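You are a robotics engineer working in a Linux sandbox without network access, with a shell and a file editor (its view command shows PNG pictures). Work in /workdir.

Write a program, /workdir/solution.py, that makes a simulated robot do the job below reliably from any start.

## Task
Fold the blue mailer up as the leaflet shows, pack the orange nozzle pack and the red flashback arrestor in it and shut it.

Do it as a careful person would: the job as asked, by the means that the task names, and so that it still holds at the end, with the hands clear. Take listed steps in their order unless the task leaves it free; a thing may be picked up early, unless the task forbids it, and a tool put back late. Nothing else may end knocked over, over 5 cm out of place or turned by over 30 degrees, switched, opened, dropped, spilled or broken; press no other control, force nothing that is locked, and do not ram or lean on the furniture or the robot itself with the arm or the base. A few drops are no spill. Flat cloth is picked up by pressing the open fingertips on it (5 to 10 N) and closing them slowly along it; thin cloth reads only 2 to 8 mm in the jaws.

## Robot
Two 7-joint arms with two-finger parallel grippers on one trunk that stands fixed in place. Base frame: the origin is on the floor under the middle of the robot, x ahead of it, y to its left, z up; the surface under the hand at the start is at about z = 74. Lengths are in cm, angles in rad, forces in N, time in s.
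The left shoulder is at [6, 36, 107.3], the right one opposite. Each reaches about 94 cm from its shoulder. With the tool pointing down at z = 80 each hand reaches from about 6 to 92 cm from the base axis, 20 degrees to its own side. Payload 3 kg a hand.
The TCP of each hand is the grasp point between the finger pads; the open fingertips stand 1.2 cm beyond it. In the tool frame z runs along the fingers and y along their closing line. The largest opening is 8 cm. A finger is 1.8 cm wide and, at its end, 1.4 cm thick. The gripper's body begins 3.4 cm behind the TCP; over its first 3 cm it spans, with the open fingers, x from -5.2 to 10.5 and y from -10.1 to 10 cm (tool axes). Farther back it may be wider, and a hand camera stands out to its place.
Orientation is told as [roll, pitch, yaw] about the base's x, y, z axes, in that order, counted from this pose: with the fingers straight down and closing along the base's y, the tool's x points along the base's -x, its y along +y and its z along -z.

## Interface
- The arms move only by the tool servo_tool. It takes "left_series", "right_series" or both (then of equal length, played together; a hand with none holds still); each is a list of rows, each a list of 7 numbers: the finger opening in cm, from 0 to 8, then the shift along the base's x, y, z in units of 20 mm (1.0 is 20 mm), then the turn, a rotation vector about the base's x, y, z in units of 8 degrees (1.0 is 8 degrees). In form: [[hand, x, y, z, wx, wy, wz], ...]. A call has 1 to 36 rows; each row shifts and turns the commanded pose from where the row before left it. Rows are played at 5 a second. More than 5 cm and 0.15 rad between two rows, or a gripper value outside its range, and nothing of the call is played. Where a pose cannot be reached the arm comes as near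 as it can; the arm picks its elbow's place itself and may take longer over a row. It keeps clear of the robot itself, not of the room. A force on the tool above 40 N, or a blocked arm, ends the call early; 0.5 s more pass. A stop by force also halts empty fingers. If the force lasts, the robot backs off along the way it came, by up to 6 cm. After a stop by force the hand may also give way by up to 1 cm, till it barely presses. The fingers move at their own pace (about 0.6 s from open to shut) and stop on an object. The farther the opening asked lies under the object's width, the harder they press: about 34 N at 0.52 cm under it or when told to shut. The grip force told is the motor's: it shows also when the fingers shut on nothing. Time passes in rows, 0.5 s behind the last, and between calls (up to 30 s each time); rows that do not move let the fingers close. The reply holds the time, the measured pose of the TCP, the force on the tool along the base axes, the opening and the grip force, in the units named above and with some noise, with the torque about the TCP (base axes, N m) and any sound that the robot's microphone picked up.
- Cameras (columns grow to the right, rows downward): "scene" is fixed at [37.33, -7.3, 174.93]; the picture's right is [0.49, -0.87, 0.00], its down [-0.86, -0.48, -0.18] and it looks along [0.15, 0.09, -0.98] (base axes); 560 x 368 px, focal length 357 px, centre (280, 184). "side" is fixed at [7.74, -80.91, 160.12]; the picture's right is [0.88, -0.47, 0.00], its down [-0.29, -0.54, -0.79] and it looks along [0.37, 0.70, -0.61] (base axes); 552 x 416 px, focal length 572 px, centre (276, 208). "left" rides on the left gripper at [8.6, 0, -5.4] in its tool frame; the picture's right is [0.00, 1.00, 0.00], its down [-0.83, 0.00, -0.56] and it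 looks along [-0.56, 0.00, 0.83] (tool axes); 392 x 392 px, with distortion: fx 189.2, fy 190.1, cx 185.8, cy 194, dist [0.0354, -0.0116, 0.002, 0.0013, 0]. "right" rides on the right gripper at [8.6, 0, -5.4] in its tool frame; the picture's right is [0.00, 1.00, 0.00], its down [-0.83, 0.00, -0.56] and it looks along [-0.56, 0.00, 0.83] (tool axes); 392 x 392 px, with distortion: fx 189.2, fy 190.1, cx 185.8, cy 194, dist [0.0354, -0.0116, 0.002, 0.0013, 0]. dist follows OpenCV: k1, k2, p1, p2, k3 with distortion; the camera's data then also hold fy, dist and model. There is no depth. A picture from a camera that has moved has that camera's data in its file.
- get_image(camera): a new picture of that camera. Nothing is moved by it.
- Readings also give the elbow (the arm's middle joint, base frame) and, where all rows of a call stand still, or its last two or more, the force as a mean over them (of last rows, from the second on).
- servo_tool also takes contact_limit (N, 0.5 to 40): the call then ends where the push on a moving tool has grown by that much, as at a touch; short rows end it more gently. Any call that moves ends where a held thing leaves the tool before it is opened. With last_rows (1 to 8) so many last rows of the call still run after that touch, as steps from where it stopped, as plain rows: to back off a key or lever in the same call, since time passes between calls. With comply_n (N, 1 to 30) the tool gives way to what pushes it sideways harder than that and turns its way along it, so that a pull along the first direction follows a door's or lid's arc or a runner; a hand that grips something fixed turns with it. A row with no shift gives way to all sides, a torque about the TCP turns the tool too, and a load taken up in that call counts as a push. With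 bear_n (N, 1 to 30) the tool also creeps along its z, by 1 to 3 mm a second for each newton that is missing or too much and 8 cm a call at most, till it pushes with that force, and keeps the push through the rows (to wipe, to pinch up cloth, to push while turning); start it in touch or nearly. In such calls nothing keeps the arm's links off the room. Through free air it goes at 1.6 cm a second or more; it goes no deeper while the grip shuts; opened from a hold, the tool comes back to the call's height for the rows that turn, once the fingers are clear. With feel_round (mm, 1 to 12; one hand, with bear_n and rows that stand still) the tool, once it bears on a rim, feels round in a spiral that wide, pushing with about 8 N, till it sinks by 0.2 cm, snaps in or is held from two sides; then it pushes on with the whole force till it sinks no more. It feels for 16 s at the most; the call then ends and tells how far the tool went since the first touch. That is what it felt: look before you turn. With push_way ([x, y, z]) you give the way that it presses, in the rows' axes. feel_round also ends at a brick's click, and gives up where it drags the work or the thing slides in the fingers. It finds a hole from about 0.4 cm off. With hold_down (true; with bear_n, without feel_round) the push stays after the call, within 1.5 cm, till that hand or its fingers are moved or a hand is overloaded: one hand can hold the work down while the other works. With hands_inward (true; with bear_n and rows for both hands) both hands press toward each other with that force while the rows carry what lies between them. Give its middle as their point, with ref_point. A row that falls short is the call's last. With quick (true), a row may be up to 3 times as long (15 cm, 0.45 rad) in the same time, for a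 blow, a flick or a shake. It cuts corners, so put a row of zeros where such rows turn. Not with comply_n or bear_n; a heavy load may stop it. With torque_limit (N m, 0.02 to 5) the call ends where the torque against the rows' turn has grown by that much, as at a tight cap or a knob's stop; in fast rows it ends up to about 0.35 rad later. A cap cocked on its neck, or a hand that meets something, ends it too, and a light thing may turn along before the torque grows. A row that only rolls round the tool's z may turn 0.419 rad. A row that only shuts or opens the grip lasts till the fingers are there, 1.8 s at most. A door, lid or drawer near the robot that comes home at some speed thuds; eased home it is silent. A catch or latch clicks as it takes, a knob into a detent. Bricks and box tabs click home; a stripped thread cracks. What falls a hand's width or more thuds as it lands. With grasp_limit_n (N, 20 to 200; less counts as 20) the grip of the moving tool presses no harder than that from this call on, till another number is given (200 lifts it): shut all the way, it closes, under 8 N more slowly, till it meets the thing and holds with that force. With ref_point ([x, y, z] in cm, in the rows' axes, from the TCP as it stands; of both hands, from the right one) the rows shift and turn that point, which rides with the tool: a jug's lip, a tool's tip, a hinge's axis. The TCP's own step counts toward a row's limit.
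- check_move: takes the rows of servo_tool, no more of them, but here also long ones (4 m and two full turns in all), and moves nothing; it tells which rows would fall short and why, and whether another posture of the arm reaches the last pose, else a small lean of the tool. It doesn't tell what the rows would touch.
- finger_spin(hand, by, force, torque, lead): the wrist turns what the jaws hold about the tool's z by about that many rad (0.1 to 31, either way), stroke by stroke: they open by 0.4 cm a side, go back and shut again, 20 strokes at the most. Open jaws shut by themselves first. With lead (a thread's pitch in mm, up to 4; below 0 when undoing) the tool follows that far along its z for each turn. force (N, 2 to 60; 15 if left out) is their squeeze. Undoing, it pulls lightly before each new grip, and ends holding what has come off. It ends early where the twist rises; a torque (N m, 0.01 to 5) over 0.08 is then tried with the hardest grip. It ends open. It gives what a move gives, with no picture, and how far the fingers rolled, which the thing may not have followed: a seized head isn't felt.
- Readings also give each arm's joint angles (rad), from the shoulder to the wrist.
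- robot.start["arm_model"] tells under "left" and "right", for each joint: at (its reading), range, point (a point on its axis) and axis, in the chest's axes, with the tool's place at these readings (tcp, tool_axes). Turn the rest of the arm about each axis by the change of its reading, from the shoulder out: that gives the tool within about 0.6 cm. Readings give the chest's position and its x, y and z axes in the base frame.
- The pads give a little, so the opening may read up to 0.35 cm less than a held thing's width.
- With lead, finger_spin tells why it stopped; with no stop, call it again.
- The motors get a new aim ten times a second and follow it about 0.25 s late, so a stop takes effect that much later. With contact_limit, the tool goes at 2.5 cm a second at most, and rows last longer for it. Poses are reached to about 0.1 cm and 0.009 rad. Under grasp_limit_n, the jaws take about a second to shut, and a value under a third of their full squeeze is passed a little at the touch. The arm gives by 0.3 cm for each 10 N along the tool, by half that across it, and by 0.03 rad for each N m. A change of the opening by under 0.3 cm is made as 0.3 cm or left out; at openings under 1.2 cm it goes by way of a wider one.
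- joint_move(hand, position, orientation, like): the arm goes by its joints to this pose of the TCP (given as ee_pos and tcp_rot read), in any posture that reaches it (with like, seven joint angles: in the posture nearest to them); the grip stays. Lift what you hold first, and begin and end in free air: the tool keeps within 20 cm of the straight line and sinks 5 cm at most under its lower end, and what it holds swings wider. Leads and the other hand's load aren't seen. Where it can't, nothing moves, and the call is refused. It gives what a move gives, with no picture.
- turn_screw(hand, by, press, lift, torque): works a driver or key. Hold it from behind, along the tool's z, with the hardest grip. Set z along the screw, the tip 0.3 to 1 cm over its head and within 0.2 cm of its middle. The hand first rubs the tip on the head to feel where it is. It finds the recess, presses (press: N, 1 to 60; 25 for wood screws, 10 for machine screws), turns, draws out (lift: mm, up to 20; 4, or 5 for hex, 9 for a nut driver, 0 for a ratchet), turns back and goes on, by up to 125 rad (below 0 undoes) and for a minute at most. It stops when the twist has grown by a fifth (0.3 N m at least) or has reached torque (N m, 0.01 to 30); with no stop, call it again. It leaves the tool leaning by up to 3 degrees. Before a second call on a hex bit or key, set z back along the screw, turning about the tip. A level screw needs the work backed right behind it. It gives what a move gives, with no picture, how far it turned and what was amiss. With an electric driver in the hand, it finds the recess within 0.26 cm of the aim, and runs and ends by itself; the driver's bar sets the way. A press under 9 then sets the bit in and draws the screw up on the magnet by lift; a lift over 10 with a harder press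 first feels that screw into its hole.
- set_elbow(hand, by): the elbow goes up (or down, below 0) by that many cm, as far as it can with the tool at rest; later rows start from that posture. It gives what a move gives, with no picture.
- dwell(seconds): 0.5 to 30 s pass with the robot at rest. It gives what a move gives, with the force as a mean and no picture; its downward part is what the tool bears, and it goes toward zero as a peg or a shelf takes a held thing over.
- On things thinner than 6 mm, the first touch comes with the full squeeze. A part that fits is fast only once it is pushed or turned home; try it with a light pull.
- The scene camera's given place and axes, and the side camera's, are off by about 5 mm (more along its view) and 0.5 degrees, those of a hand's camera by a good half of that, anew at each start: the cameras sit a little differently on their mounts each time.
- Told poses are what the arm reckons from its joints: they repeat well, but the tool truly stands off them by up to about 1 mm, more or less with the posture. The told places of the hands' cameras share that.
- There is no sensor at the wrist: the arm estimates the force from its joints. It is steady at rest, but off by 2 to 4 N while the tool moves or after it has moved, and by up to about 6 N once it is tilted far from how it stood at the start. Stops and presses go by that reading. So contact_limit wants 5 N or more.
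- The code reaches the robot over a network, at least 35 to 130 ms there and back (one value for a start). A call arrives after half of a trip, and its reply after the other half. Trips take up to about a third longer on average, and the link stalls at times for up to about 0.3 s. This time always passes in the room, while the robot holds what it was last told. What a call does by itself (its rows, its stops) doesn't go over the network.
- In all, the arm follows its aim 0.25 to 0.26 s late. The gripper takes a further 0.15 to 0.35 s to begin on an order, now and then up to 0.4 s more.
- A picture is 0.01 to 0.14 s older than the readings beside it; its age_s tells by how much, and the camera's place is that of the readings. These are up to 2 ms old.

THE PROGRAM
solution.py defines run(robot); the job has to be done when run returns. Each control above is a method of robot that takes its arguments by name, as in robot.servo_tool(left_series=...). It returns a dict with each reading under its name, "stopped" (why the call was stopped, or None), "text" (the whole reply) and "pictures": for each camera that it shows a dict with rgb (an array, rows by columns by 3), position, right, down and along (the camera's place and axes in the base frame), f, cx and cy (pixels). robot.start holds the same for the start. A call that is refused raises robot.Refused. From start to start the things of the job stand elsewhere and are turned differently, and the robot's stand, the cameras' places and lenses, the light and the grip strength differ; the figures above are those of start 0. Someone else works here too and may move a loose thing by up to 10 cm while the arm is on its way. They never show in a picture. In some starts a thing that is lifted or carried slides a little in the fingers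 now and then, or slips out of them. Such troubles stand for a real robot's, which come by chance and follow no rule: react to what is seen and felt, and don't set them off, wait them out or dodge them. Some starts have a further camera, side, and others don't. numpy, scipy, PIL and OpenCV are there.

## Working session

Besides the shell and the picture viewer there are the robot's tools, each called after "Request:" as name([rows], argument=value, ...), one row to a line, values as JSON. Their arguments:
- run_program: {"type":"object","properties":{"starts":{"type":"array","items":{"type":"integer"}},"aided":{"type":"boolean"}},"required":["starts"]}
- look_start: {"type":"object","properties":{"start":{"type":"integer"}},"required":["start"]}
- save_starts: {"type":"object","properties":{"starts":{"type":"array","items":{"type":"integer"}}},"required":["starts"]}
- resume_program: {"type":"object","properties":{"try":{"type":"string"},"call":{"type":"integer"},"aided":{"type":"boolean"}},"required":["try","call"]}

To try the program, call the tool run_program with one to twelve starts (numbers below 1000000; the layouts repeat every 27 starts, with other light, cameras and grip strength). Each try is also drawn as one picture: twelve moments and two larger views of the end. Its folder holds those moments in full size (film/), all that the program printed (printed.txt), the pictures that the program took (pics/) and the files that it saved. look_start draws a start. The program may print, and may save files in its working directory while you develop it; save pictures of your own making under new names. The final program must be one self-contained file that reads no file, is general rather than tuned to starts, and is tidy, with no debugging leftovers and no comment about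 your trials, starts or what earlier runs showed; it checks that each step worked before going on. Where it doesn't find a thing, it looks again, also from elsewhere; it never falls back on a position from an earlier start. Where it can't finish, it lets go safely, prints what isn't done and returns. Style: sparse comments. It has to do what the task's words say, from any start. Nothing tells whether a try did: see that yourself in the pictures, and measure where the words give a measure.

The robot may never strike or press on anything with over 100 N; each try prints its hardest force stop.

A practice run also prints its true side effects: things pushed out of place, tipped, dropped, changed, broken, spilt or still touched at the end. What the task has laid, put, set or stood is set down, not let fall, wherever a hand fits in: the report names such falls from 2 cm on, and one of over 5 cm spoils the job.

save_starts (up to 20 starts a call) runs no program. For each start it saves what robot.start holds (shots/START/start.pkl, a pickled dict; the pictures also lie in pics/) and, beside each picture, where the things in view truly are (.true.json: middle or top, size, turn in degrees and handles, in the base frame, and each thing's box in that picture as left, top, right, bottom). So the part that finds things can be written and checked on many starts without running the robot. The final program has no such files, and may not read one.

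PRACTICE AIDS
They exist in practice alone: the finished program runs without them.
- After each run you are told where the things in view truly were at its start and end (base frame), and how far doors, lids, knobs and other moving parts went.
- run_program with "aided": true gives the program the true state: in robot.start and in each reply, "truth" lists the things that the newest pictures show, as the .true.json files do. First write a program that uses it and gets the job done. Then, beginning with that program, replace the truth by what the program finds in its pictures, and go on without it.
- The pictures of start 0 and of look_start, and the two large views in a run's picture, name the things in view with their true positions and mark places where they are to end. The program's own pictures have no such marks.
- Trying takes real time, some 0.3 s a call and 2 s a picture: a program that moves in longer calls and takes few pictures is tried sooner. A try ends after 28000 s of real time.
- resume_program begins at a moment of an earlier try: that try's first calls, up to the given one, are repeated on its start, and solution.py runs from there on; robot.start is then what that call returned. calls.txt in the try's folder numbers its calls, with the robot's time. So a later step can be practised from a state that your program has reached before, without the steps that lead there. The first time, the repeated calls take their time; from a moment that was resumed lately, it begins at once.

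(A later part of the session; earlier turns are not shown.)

```bash
cd /workdir; cat dev/see.py; cat dev/dbg.py; cat dev/mk.py
```

```text
WALL, HALF_X, HALF_Y, PIVOT = 6.3, 6.15, 9.8, 0.15
LID, LID_Y = 11.9, 8.7
LID_HINGE = vec(HALF_X, 0, PIVOT + WALL)
POSE = ['x', 'y', 'yaw']
STRIDE = {'x': 0.3, 'y': 0.3, 'yaw': 1.0}
EARS = [(name, s) for s in SIDES for name in ('front ear', 'back ear')]

# `shape` holds the corners of an item's coloured part, as it lies along x.
Item = namedtuple('Item', 'name side length width orange shape')
ITEMS = (Item('nozzle pack', LEFT, 8.5, 4.2, True, np.array([(x, y, z) for x in (-4.25, 4.25) for y in (-2.1, 2.1) for z in (0, 1.9)])),
         Item('flashback arrestor', RIGHT, 8.7, 2.2, False,
              np.array([(x, 0.9 * cos(a), 0.95 + 0.9 * sin(a)) for x in (-1.8, 1.8) for a in range(0, 360, 30)])))


class Panel:
    """A convex piece of the flat blank; x points to the lid, y to the left, and folds count upward."""

    def __init__(self, parent, hinge, axis, outline):
        self.parent, self.hinge, self.axis = parent, vec(*hinge, 0), vec(*axis, 0)
        self.corners = np.array([(x, y, 0.0) for x, y in outline])
        self.edges = np.roll(self.corners, -1, 0) - self.corners
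        normals = np.cross(self.edges, [0, 0, 1]) / np.linalg.norm(self.edges, axis=1)[:, None]
        self.normals = normals * np.sign(normals[0] @ (self.corners[0] - self.corners.mean(0)))
        self.reach = (self.normals * self.corners).sum(1)

    def covers(self, points):
        return (points @ self.normals.T <= self.reach).all(1)


def blank():
    def band(*half):
        return list(half) + [(x, -y) for x, y in half[::-1]]

    panels = {'floor': Panel(None, (0, 0), (0, 0), band((-HALF_X, HALF_Y), (HALF_X, HALF_Y))),
              'front': Panel('floor', (-HALF_X, 0), (0, 1), band((-12.45, 9.5), (-HALF_X, 9.5))),
              'back': Panel('floor', (HALF_X, 0), (0, -1), band((HALF_X, 9.5), (12.45, 9.5))),
              'lid': Panel('back', (12.45, 0), (0, -1), band((12.45, LID_Y), (24.35, LID_Y))),
              'tuck': Panel('lid', (24.35, 0), (0, -1), band((24.35, 8.3), (28.6, 8.25), (29.6, 7.55), (30.05, 6.6)))}
    ear = [(6.45, 9.5), (6.45, 14.7), (6.9, 15.25), (10.7, 15.25), (12.1, 12.55), (12.2, 9.5)]
    for s in SIDES:
        for name, parent, outline in (
                ('front ear', 'front', [(-x, y) for x, y in ear]),
                ('back ear', 'back', ear),
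                ('outer', 'floor', [(-6.25, HALF_Y), (-6.25, 16.1), (6.25, 16.1), (6.25, HALF_Y)]),
                ('top', ('outer', s), [(-5.9, 16.1), (-5.9, 16.8), (5.9, 16.8), (5.9, 16.1)]),
                ('inner', ('top', s), [(-5.9, 16.8), (-5.6, 22.95), (5.6, 22.95), (5.9, 16.8)]),
                ('wing', 'lid', [(12.8, LID_Y), (13.1, 10.2), (14.75, 12.2), (17.6, 14.1), (21.85, 14.15), (23.8, LID_Y)])):
            panels[name, s] = Panel(parent, (0, s * outline[0][1]), (s, 0), [(x, s * y) for x, y in outline])
    return panels


PANELS = blank()


def rim_points():
    """Points along the panels' outlines: panel number, place, outward direction, and whether the edge is a cut one."""
    rows = []
    for i, panel in enumerate(PANELS.values()):
        for corner, edge, out in zip(panel.corners, panel.edges, panel.normals):
            length = np.linalg.norm(edge)
            for along in steps(0.45, length - 0.45, 0.6) if length > 1.2 else ():
                p = corner + edge * along / length
                cut = not any(other.covers((p + 0.1 * out)[None])[0] for other in PANELS.values())
                tab = abs(p[1]) > 22.9 and 1.9 < abs(p[0]) < 4.5
                if not tab:
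                    rows.append((i, p, out, cut))
    return [np.array(column) for column in zip(*rows)]


RIM_PANEL, RIM, RIM_OUT, RIM_CUT = rim_points()


def frames(state):
    """Rotation and shift of each panel into the base frame. The lid's angle is its angle to the table."""
    out = {'floor': (turn('z', state['yaw']), vec(state['x'], state['y'], TABLE + PIVOT))}
    angles = [state[k] - (state['back'] if k == 'lid' else 0) for k in PANELS if k != 'floor']
    folds = Rotation.from_rotvec([p.axis * a * DEG for p, a in zip(list(PANELS.values())[1:], angles)]).as_matrix()
    for (name, panel), Q in zip(list(PANELS.items())[1:], folds):
        R, t = out[panel.parent]
        out[name] = R @ Q, t + R @ (panel.hinge - Q @ panel.hinge)
    return tuple(np.array(column) for column in zip(*out.values()))


def depths(placed, eye, points):
    """For each panel, the distance from the eye to its faces along the rays through the points."""
    rays = (points - eye) / np.linalg.norm(points - eye, axis=1)[:, None]
    nearest = np.full((len(PANELS), len(rays)), np.inf)
    for row, panel, R, t in zip(nearest, PANELS.values(), *placed):
        start, way = (eye - t) @ R, rays @ R
        for face in (-PIVOT, PIVOT):
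            far = (face - start[2]) / (way[:, 2] + 1e-12)
            hit = (far > 0) & (far < row) & panel.covers(start + far[:, None] * way)
            row[hit] = far[hit]
    return nearest


class View:
    """A hand camera's picture; `mount` corrects the camera's told place (cm) and turn (degrees) in its own axes."""

    FINGER = np.array([(210, 122), (126, 46), (70, 46), (70, 110), (124, 175), (210, 175)])

    def __init__(self, side, picture, mount):
        self.side, self.told = side, picture
        self.K = np.array([[picture['f'], 0, picture['cx']], [0, picture.get('fy', picture['f']), picture['cy']], [0, 0, 1]])
        self.dist = np.array(picture.get('dist', np.zeros(5)), float)
        self.remount(mount)
        self.rgb = cv2.GaussianBlur(np.asarray(picture['rgb'], np.float32), (0, 0), 0.6)
        r, g, b = np.moveaxis(self.rgb, 2, 0)
        self.blue = (b - r) / (b + r + 12)
        self.tone = b - 0.8 * r
        self.free = np.zeros(r.shape, np.uint8)
        self.free[3:364, 3:-3] = 1
        for s in SIDES:
            cv2.fillPoly(self.free, [np.int32(self.FINGER * (s, 1) + self.K[:2, 2])], 0)
        self.evidence = np.clip((self.blue - 0.15) * 10, -1, 1) * self.free
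        ground = cv2.morphologyEx(np.ascontiguousarray(r), cv2.MORPH_OPEN, np.ones((7, 7)))
        self.pale = cv2.GaussianBlur((r - ground) / (ground + 25), (0, 0), 0.6) * self.free

    def remount(self, mount):
        axes = np.array([self.told[k] for k in ('right', 'down', 'along')], float).T
        self.eye = np.array(self.told['position']) + axes @ mount[:3]
        self.axes = axes @ Rotation.from_rotvec(mount[3:] * DEG).as_matrix()

    def project(self, points):
        p = (points - self.eye) @ self.axes
        x, y = np.moveaxis(np.clip(p[..., :2] / np.maximum(p[..., 2:], 0.1), -5, 5), -1, 0)
        k1, k2, p1, p2, k3 = self.dist
        r2 = np.minimum(x * x + y * y, 2.5)
        grow = 1 + r2 * (k1 + r2 * (k2 + r2 * k3))
        x, y = x * grow + 2 * p1 * x * y + p2 * (r2 + 2 * x * x), y * grow + p1 * (r2 + 2 * y * y) + 2 * p2 * x * y
        return np.stack([x, y], -1) * np.diag(self.K)[:2] + self.K[:2, 2]

    @staticmethod
    def sample(image, pixels):
        return map_coordinates(image, [pixels[..., 1], pixels[..., 0]], order=1, output=float)

    def silhouette(self, placed):
        mask = np.zeros(self.free.shape, np.uint8)
        for panel, R, t in zip(PANELS.values(), *placed):
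            cv2.fillConvexPoly(mask, np.int32(self.project(panel.corners @ R.T + t) * 4), 1, shift=2)
        return mask

    def rim(self, placed, among=True):
        """Rim points where blue should end against the room, and rim points where a pale cut edge should show on blue.

        Both come as panel numbers, places in the panels, pixels and outward ways in the picture."""
        i = np.flatnonzero(np.ones(len(RIM), bool) & among)
        panel, cut = RIM_PANEL[i], RIM_CUT[i]
        R, t = placed[0][panel], placed[1][panel]
        p, out, normal = np.einsum('nij,nj->ni', R, RIM[i]) + t, np.einsum('nij,nj->ni', R, RIM_OUT[i]), R[:, :, 2]
        far = np.linalg.norm(p - self.eye, axis=1)
        ray = (p - self.eye) / far[:, None]
        facing, grazing = (normal * ray).sum(1, keepdims=True), (out * ray).sum(1, keepdims=True)
        across = np.sign(facing) * (facing * out - grazing * normal) / np.hypot(facing, grazing)
        shift = np.where(cut[:, None], -PIVOT * np.sign(facing) * normal, PIVOT * across)
        inside, at_rim, outside = (depths(placed, self.eye, p + shift + way * across) for way in (-0.3, 0.06, 0.4))
        own = panel, np.arange(len(i))
        at_rim[own] = outside[own] = np.inf
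        beyond = np.minimum(at_rim, outside).min(0)
        in_front = np.where(cut, inside[own] < inside.min(0) + 0.01, np.abs(inside.min(0) - far) < 2) & np.isfinite(inside.min(0))
        ends = in_front & np.isinf(beyond) & (np.abs(facing[:, 0]) > 0.08)
        lines = cut & (grazing[:, 0] < -0.25) & np.isfinite(beyond) & (np.minimum(beyond, inside.min(0)) > far - 0.7)
        pixel = self.project(p)
        along = self.project(p + 0.1 * np.cross(normal, out)) - pixel
        way = along[:, ::-1] * (1, -1) / (np.linalg.norm(along, axis=1, keepdims=True) + 1e-9)
        way *= np.sign((way * (self.project(p + 0.1 * across) - pixel)).sum(1, keepdims=True))
        free = self.sample(self.free, pixel) > 0.99
        return [(panel[k], (RIM[i] + np.einsum('nji,nj->ni', R, off))[k], self.project(p + off)[k], way[k])
                for k, off in ((ends & free, shift), (lines & free, 0 * shift))]

    def marks(self, placed, span, among=True):
        """For both kinds of rim point: panel, place in it, the pixel within `span` where it is seen, way, and how clearly (0 to 1)."""
        at = np.arange(-span - 2, span + 2.1, 0.25)
        for kind, (panel, local, pixel, way) in enumerate(self.rim(placed, among)):
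            line = pixel[:, None] + way[:, None] * at[:, None]
            if kind == 0:
                tone, blue = self.sample(self.tone, line), self.sample(self.blue, line)
                strength = tone[:, 4:-12] - tone[:, 12:-4]
                clear = np.clip((blue[:, :-16] - 0.12) * 10, 0, 1) * np.clip((blue[:, :-16] - blue[:, 12:-4] - 0.05) * 6, 0, 1)
                clear *= (strength > 3) & (self.sample(self.free, line[:, 16:]) > 0.99)
            else:
                strength = self.sample(self.pale, line[:, 8:-8])
                clear = np.clip(4 * strength - 0.4, 0, 1)
            peak = np.zeros(strength.shape, bool)
            peak[:, 1:-1] = (strength[:, 1:-1] >= strength[:, :-2]) & (strength[:, 1:-1] > strength[:, 2:])
            merit = peak * clear * (1 - 0.5 * np.abs(at[8:-8]) / span)
            n, j = np.arange(len(pixel)), np.clip(merit.argmax(1), 1, strength.shape[1] - 2)
            a, b, c = strength[n, j - 1], strength[n, j], strength[n, j + 1]
            offset = at[8 + j] + 0.125 * np.clip((c - a) / (2 * b - a - c + 1e-6), -1, 1)
            yield panel, local, pixel + offset[:, None] * way, way, (peak * clear)[n, j]

    def footprint(self, rays):
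        """Middle, direction (degrees) and area of the patch that these rays span at an item's height."""
        patch = self.eye[:2] + rays[:, :2] * (TABLE + 1 - self.eye[2]) / rays[:, 2:]
        m = cv2.moments(cv2.convexHull(np.ascontiguousarray(patch, np.float32)))
        area = m['m00'] + 1e-6
        return vec(m['m10'] / area, m['m01'] / area, np.arctan2(2 * m['mu11'], m['mu20'] - m['mu02']) / 2 / DEG), area

    def sightings(self, item):
        """Patches that may be the item, each as its misfit in size and its x, y and direction (degrees) in the base frame."""
        r, g, b = np.moveaxis(self.rgb + 6, 2, 0)
        red, yellow = np.log(r / g), np.log(g / b)
        wood = (red > 0.05) & (yellow > 0.05) & (r > 40)
        if not wood.any():
            return
        red, yellow = red - np.median(red[wood]), yellow - np.median(yellow[wood])
        vivid = (red > 0.22) & (r > 35) & (self.free > 0)
        gap = max(5, int(220 / (self.eye[2] - TABLE)))
        count, labels = cv2.connectedComponents(cv2.dilate(vivid.astype(np.uint8), np.ones((gap, gap))))
        for label in range(1, count):
            blob = vivid & (labels == label)
            if blob.sum() < 15 or (np.median(yellow[blob] / red[blob]) > 0.2) != item.orange:
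                continue
            hull = cv2.convexHull(np.argwhere(blob)[:, ::-1].astype(np.float32))
            rays = np.insert(cv2.undistortPoints(hull, self.K, self.dist)[:, 0], 2, 1, axis=1) @ self.axes.T
            if rays[:, 2].max() > -0.3:
                continue
            seen, area = self.footprint(rays)
            place = seen.copy()
            for _ in range(6):
                model, full = self.footprint(item.shape @ turn('z', place[2]).T + vec(*place[:2], TABLE) - self.eye)
                place += vec(*(seen - model)[:2], 0.6 * half_turn(seen[2] - model[2]))
            if 0.4 < area / full < 1.7:
                yield abs(np.log(area / full)), place


def agreement(views, state):
    """Blue pixels inside the mailer's silhouette, less the other pixels in it."""
    placed = frames(state)
    return sum(float(view.evidence[view.silhouette(placed) > 0].sum()) for view in views)


def climb(views, state, names, sizes=(4, 2, 1, 0.5)):
    """Pattern search for the best silhouette."""
    best = agreement(views, state)
    for size in sizes:
        better = True
        while better:
            better = False
            for name in names:
                for way in (1, -1):
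                    while True:
                        trial = {**state, name: state[name] + way * size * STRIDE.get(name, 2.5)}
                        score = agreement(views, trial)
                        if score < best + 3:
                            break
                        state, best, better = trial, score, True
    return state, best


def swing(views, state, name, angles):
    """The angle of one flap at which its rim is seen best."""
    near = [name] if name == 'front' else [name, ('outer', name[1])]
    among = np.isin(RIM_PANEL, [list(PANELS).index(n) for n in near])
    scores = [sum((mark[-1] - 0.15).sum() for view in views for mark in view.marks(frames({**state, name: a}), 1.5, among))
              for a in angles]
    return angles[int(np.argmax(scores))]


def refine(views, state, names, mounts=None):
    """Fits the named values, and the cameras' mounts if given, to the blue edges. Also returns the share of edges that fit."""
    start = np.array([state[n] for n in names] + [v for s in mounts or () for v in mounts[s]])
    spread = np.array([6 * STRIDE.get(n, 1.5) for n in names] + [0.3] * (len(start) - len(names)))

    def unpack(x):
        if mounts:
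            mounts.update(zip(mounts, x[len(names):].reshape(-1, 6)))
            for view in views:
                view.remount(mounts[view.side])
        return {**state, **dict(zip(names, x))}

    x = start.copy()
    for span in (5, 4, 3, 2, 1.5, 1.5):
        placed = frames(unpack(x))
        marks = [(view, *mark) for view in views for mark in view.marks(placed, span)]

        def misses(x):
            R, t = frames(unpack(x))
            return np.concatenate([((view.project(np.einsum('nij,nj->ni', R[k], local) + t[k]) - pixel) * way).sum(1)
                                   for view, k, local, pixel, way, _ in marks])

        clear = np.concatenate([mark[-1] for mark in marks])
        miss = misses(x)
        slope = np.array([(misses(x + step) - miss) / 0.01 for step in 0.01 * np.eye(len(x))]).T
        step = np.zeros(len(x))
        for _ in range(4):
            weight = clear / (1 + ((miss + slope @ step) / (0.25 * span)) ** 2) / 0.6 ** 2
            step = np.linalg.solve(slope.T * weight @ slope + np.diag(spread ** -2.0), (start - x) / spread ** 2 - slope.T @ (weight * miss))
        x = x + step
    return unpack(x), float(((clear > 0.3) & (np.abs(misses(x)) < 1)).sum() / max(len(clear), 60))


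def locate(views, guesses, loose):
    """Fits the mailer's place and its loose flaps, starting from the best of the guesses."""
    ears = [name for name in loose if name in EARS]
    names = POSE + [name for name in loose if name not in EARS]
    fits = []
    for guess in guesses:
        shifted = ({**guess, 'x': guess['x'] + dx, 'y': guess['y'] + dy} for dx in steps(-12, 12, 3) for dy in steps(-15, 15, 3))
        fits.append(climb(views, max(shifted, key=lambda state: agreement(views, state)), names))
    state, _ = refine(views, max(fits, key=lambda fit: fit[1])[0], names)
    if 'front' in loose and state['front'] > 55:
        state['front'] = swing(views, state, 'front', steps(54, 110, 2))
    for name in ears:
        state[name] = swing(views, state, name, steps(-50, 121, 3))
    return refine(views, state, names + ears)


import pickle, sys, time, copy
np.set_printoptions(precision=2, suppress=True, linewidth=200)
def note(*a):
    with open('marks.txt','a') as f: print(*a,file=f)
NAME={'front':'front wall','back':'back wall','lid':'lid','tuck':'tuck flap'}
SHORT={'x':'x','y':'y','yaw':'yaw','front':'F','back':'B','lid':'Lid','tuck':'T'}
for s_ in SIDES:
    for k_,(v_,w_) in {'front ear':('front ear','Fe'),'back ear':('back ear','Be'),'outer':('outer wall','O'),'top':('wall top','T'),'inner':('inner wall','I'),'wing':('lid wing','W')}.items():
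        NAME[k_,s_]=HAND[s_]+' '+v_; SHORT[k_,s_]=HAND[s_][0]+w_
SH={'blue mailer '+v:SHORT[k] for k,v in NAME.items()}
TN={'nozzle pack':'orange nozzle pack','flashback arrestor':'red flashback arrestor'}
def caller():
    f=sys._getframe(1); names=[]
    while f:
        if isinstance(f.f_locals.get('self'),Job) and f.f_code.co_name not in('achieve',) and f.f_code.co_filename==Job.plan.__code__.co_filename and f.f_lineno<DBG_LINE: names.append((f.f_code.co_name,f.f_lineno))
        f=f.f_back
    return '%s:%d'%names[0] if names else '-'
DBG_LINE=note.__code__.co_firstlineno
class Spy:
    def __init__(s,robot):
        s.r=robot; s.start=robot.start; s.Refused=robot.Refused; s.log=[]; s.tr={}; s.cur={}; s.n=0; s.shown={}; s.w=''; s.O0=None; s.job=None; s.it={}; s.last=robot.start; s.see(robot.start,'start','')
    def ang(s): return {SH[k]:s.tr[k]['now'] for k in SH if k in s.tr}
    def see(s,r,tag,name):
        s.cur={t['name']:t for t in r.get('truth',[])}; s.tr.update(s.cur); m=s.tr.get('blue mailer'); o=''
        if 'left_ee_pos' in r and name!='get_image':
            s.last=r
            ex=[l for l in r.get('text','').split('\n') if l and not l.startswith(('left_','right_','clock','chest','left joints','right joints','stops so far'))]
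            if ex and s.n: o+=' NOTE '+' '.join(ex)[:130]
            s.log.append(dict(tag=tag,n=s.n,t=r['clock'],q={h:np.array(r[h+'_joint angles']) for h in('left','right')},pose={h:(np.array(r[h+'_ee_pos']),Rotation.from_euler('xyz',r[h+'_tcp_rot']).as_matrix()@DOWN) for h in('left','right')},g={h:r[h+'_grip_width'] for h in('left','right')},F={h:r[h+'_wrist_force'] for h in('left','right')},floor=m and (turn('z',m['yaw']+90),np.array(m['centre'])),ang=s.ang(),O0=s.O0 or (m and m['centre']),truth=s.cur))
            if tag.startswith(('lock_side','jaws','pinch','take','squeeze')): o+=' g%.2f/%.2f'%(r['left_grip_width'],r['right_grip_width'])
            for h in ('left','right'):
                F=np.linalg.norm(r[h+'_wrist_force'])
                if F>26: o+=' %sF%.0f'%(h[0],F)
        if m:
            s.O0=s.O0 or m['centre']
            ch={k:a for k,a in s.ang().items() if abs(a-s.shown.get(k,0))>2.5}; s.shown.update(ch)
            o+=''.join(f" {k}={a:.0f}" for k,a in ch.items())
            w=np.array([*m['centre'],m['yaw']*.2])
            if isinstance(s.w,str) or np.abs(w-s.w).max()>.25: s.w=w; o+=' @%.1f,%.1f,%.1f y%.0f'%(*(np.array(m['centre'])-[0,0,74.15]),m['yaw']+90)+(f" t{m['tilt']}" if m['tilt'] else '')
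            for n in TN.values():
                if n in s.cur:
                    c=np.array(s.cur[n]['centre'])
                    if np.abs(c-s.it.get(n,0)).max()>.35: s.it[n]=c; o+=' %s%s y%.0f t%s'%(n[:3],c-m['centre'],s.cur[n]['yaw'],s.cur[n]['tilt'])
        if o: note(f'[{s.n}] {tag}{o}')
        return r
    def __getattr__(s,name):
        def f(**k):
            s.n+=1
            try: r=getattr(s.r,name)(**k)
            except s.Refused as e: note(f'[{s.n}] {caller()} REFUSED {str(e)[:150]}'); s.n-=1; raise
            return s.see(r,caller(),name)
        return f
def true_state(t):
    m=t['blue mailer']; st={k:t.get('blue mailer '+v,{}).get('now',0) for k,v in NAME.items()}
    st['lid']+=st['back']; st.update(x=m['centre'][0],y=m['centre'][1],yaw=m['yaw']+90.); return st
def debug(robot,resume=None,stop=None,hook=None):
    spy=Spy(robot); LOOKS=[]; STATES=[]; G=globals(); locate0=G['locate']; t0=time.time()
    def locate(views,guesses,loose):
        c=time.process_time(); state,share=locate0(views,guesses,loose); tag=caller()
        o=f'   {tag} share {share:.2f} n{len(views)} {time.process_time()-c:.1f}s'
        if 'blue mailer' in spy.tr:
            t=true_state(spy.tr); o+=' '+' '.join(f"{SHORT[k]}{state[k]-t[k]:+.2f}" for k in POSE)+' '+' '.join(f"{SHORT[k]}{state[k]:.0f}({t[k]:.0f})" for k in loose if k in SHORT and (abs(state[k]-t[k])>2.5 or k in('front','back','lid')))
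        else: o+=' '+' '.join(f"{SHORT[k]}{state[k]:.1f}" for k in POSE)+' '+' '.join(f"{SHORT[k]}{state[k]:.0f}" for k in loose)
        note(o); LOOKS.append(dict(tag=tag.split(':')[0],n=spy.n,pics=[(v.side,v.told) for v in views],guesses=copy.deepcopy(guesses),loose=list(loose),state=dict(state),share=share,mounts=copy.deepcopy(spy.job.mounts),truth=dict(spy.tr)))
        return state,share
    G['locate']=locate
    def wrap(name,after):
        f0=getattr(Job,name)
        def f(job,*a,**k):
            r=f0(job,*a,**k); after(job,a,r); return r
        setattr(Job,name,f)
    def seen(job,a,r):
        t=spy.tr.get(TN[a[0].name]); o=''
        if t: o='true %s %.0f'%(job.rig.local((np.array(t['centre']),np.eye(3)))[0][:2],half_turn(t['yaw']-job.state['yaw']))
        note('   close',a[0].name,r,o)
    wrap('close_look',seen)
    wrap('packed',lambda job,a,r: r and note('   packed',a[0].name,job.spot(a[0],job.views)))
    def surveyed(job,a,r):
        note('   survey',{k:np.round(v,2) for k,v in job.mounts.items()},' '.join(f"{k}{job.state[k]-(true_state(spy.tr)[k] if spy.tr else 0):+.2f}" for k in POSE))
    wrap('survey',surveyed)
    init=Trouble.__init__
    Trouble.__init__=lambda e,*a:(init(e,*a),note('TROUBLE',caller(),str(a[0])[:170]))[0]
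    job=spy.job=Job(spy); plan=job.plan(); total=len(plan)
    try:
        if resume:
            job.mounts={s:np.array(v) for s,v in resume['mounts'].items()}; job.adopt(resume['state']); job.loose=resume['loose']; job.locked=set(resume['locked']); plan=plan[resume['step']:]
            job.views=[job.view(s) for s in SIDES]
        else: job.survey()
        if hook: hook(job)
        while plan and total-len(plan)!=stop:
            STATES.append(dict(call=spy.n,step=total-len(plan),state={k:float(v) for k,v in job.state.items()},loose=list(job.loose),locked=list(job.locked),mounts={s:v.tolist() for s,v in job.mounts.items()}))
            note('==',total-len(plan),plan[0].what,'call',spy.n,'clock %.0f real %.0f'%(spy.last['clock'],time.time()-t0))
            job.achieve(plan[0]); plan.pop(0)
    except Trouble as trouble:
        job.retreat(); print(f'Stopped: {trouble}. Not done: ' + '; '.join(step.what for step in plan) + '.')
    finally:
        STATES.append(dict(call=spy.n,step=total-len(plan),state={k:float(v) for k,v in job.state.items()},loose=list(job.loose),locked=list(job.locked),mounts={s:v.tolist() for s,v in job.mounts.items()}))
        note('== end call',spy.n,'clock %.0f real %.0f'%(spy.last['clock'],time.time()-t0),' '.join('%s=%.0f'%x for x in spy.ang().items()))
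        pickle.dump(LOOKS,open('looks.pkl','wb')); pickle.dump(spy.log,open('log.pkl','wb')); pickle.dump(STATES,open('states.pkl','wb'))
"""mk.py [final] [from=RUN:STEP] [stop=N] [x=file] : builds solution.py"""
import sys,glob,pickle
a=dict(x.split('=') if '=' in x else (x,1) for x in sys.argv[1:])
src=''.join(open(f'/workdir/dev/{f}.py').read() for f in ('rig','see','job'))
if 'final' not in a:
    res=None
    if 'from' in a:
        run,step=a['from'].split(':'); d=sorted(glob.glob(f'/workdir/runs/{run}*'))[-1]
        res=[s for s in pickle.load(open(d+'/states.pkl','rb')) if s['step']==int(step)][0]; print(d,'call',res['call'])
    src+=open('/workdir/dev/dbg.py').read()+('hook=None\n')+(open(f"/workdir/dev/{a['x']}.py").read() if 'x' in a else '')
    src+=f"\ndef run(robot):\n    debug(robot,{res!r},{a.get('stop')},hook)\n"
open('/workdir/solution.py','w').write(src); compile(src,'solution.py','exec')
```

```bash
cd /workdir; sed -n 315,342p dev/job.py; python3 dev/mk.py; nproc; free -g; ls runs | tail -5
```

```text
    @staticmethod
    def finger_at(s, point, out, across, opening=0.0):
        """Pose that puts the spot `across` outward from the middle of the fingers' end at the (y, z) of side s."""
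        R = upright(s, out)
        return vec(0, s * point[0], point[1]) - R @ vec(0, s * across, 1.22), R, opening

    def backed(self, s, curl):
        """The inner finger on the inner wall, the outer finger behind the outer wall."""
        out = np.interp(curl, (90, 170), (33, 0))
        point = self.on_side(92, curl, 3)
        opening = (HALF_Y + np.interp(curl, (50, 90), (1.0, 0.1)) - point[0]) / cos(out)
        return self.finger_at(s, point, out, -opening / 2, opening)

    def astride(self, s, opening, out=0.0, z=2.9):
        return self.finger_at(s, (HALF_Y + 0.17, z), out, opening / 2, opening)

    def pinch_front(self, s):
        """Holds the mailer by the top of its front wall."""
        rig = self.rig
        R, p = sideways(s, 44), vec(-HALF_X - 0.15, 5.3 * s, 6.1)
        rig.move({s: [(p + vec(-0.5, 5 * s, 12), R, 4.5), (p + vec(-0.5, 0, 3),)]}, step=4, rest=1)
        if self.has_moved(-s):
            raise Trouble('the mailer has moved')
        rig.trim(s)
        rig.move({s: [(p + vec(-0.5, 0, 0),), (p, None, 2.5)]}, step=0.8)
        self.pinch(s)

2
               total        used        free      shared  buff/cache   available
Mem:               3           0           3           0           0           3
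Swap:              0           0           0
053_start33
054_start33
055_start100
055_start110
055_start114
```

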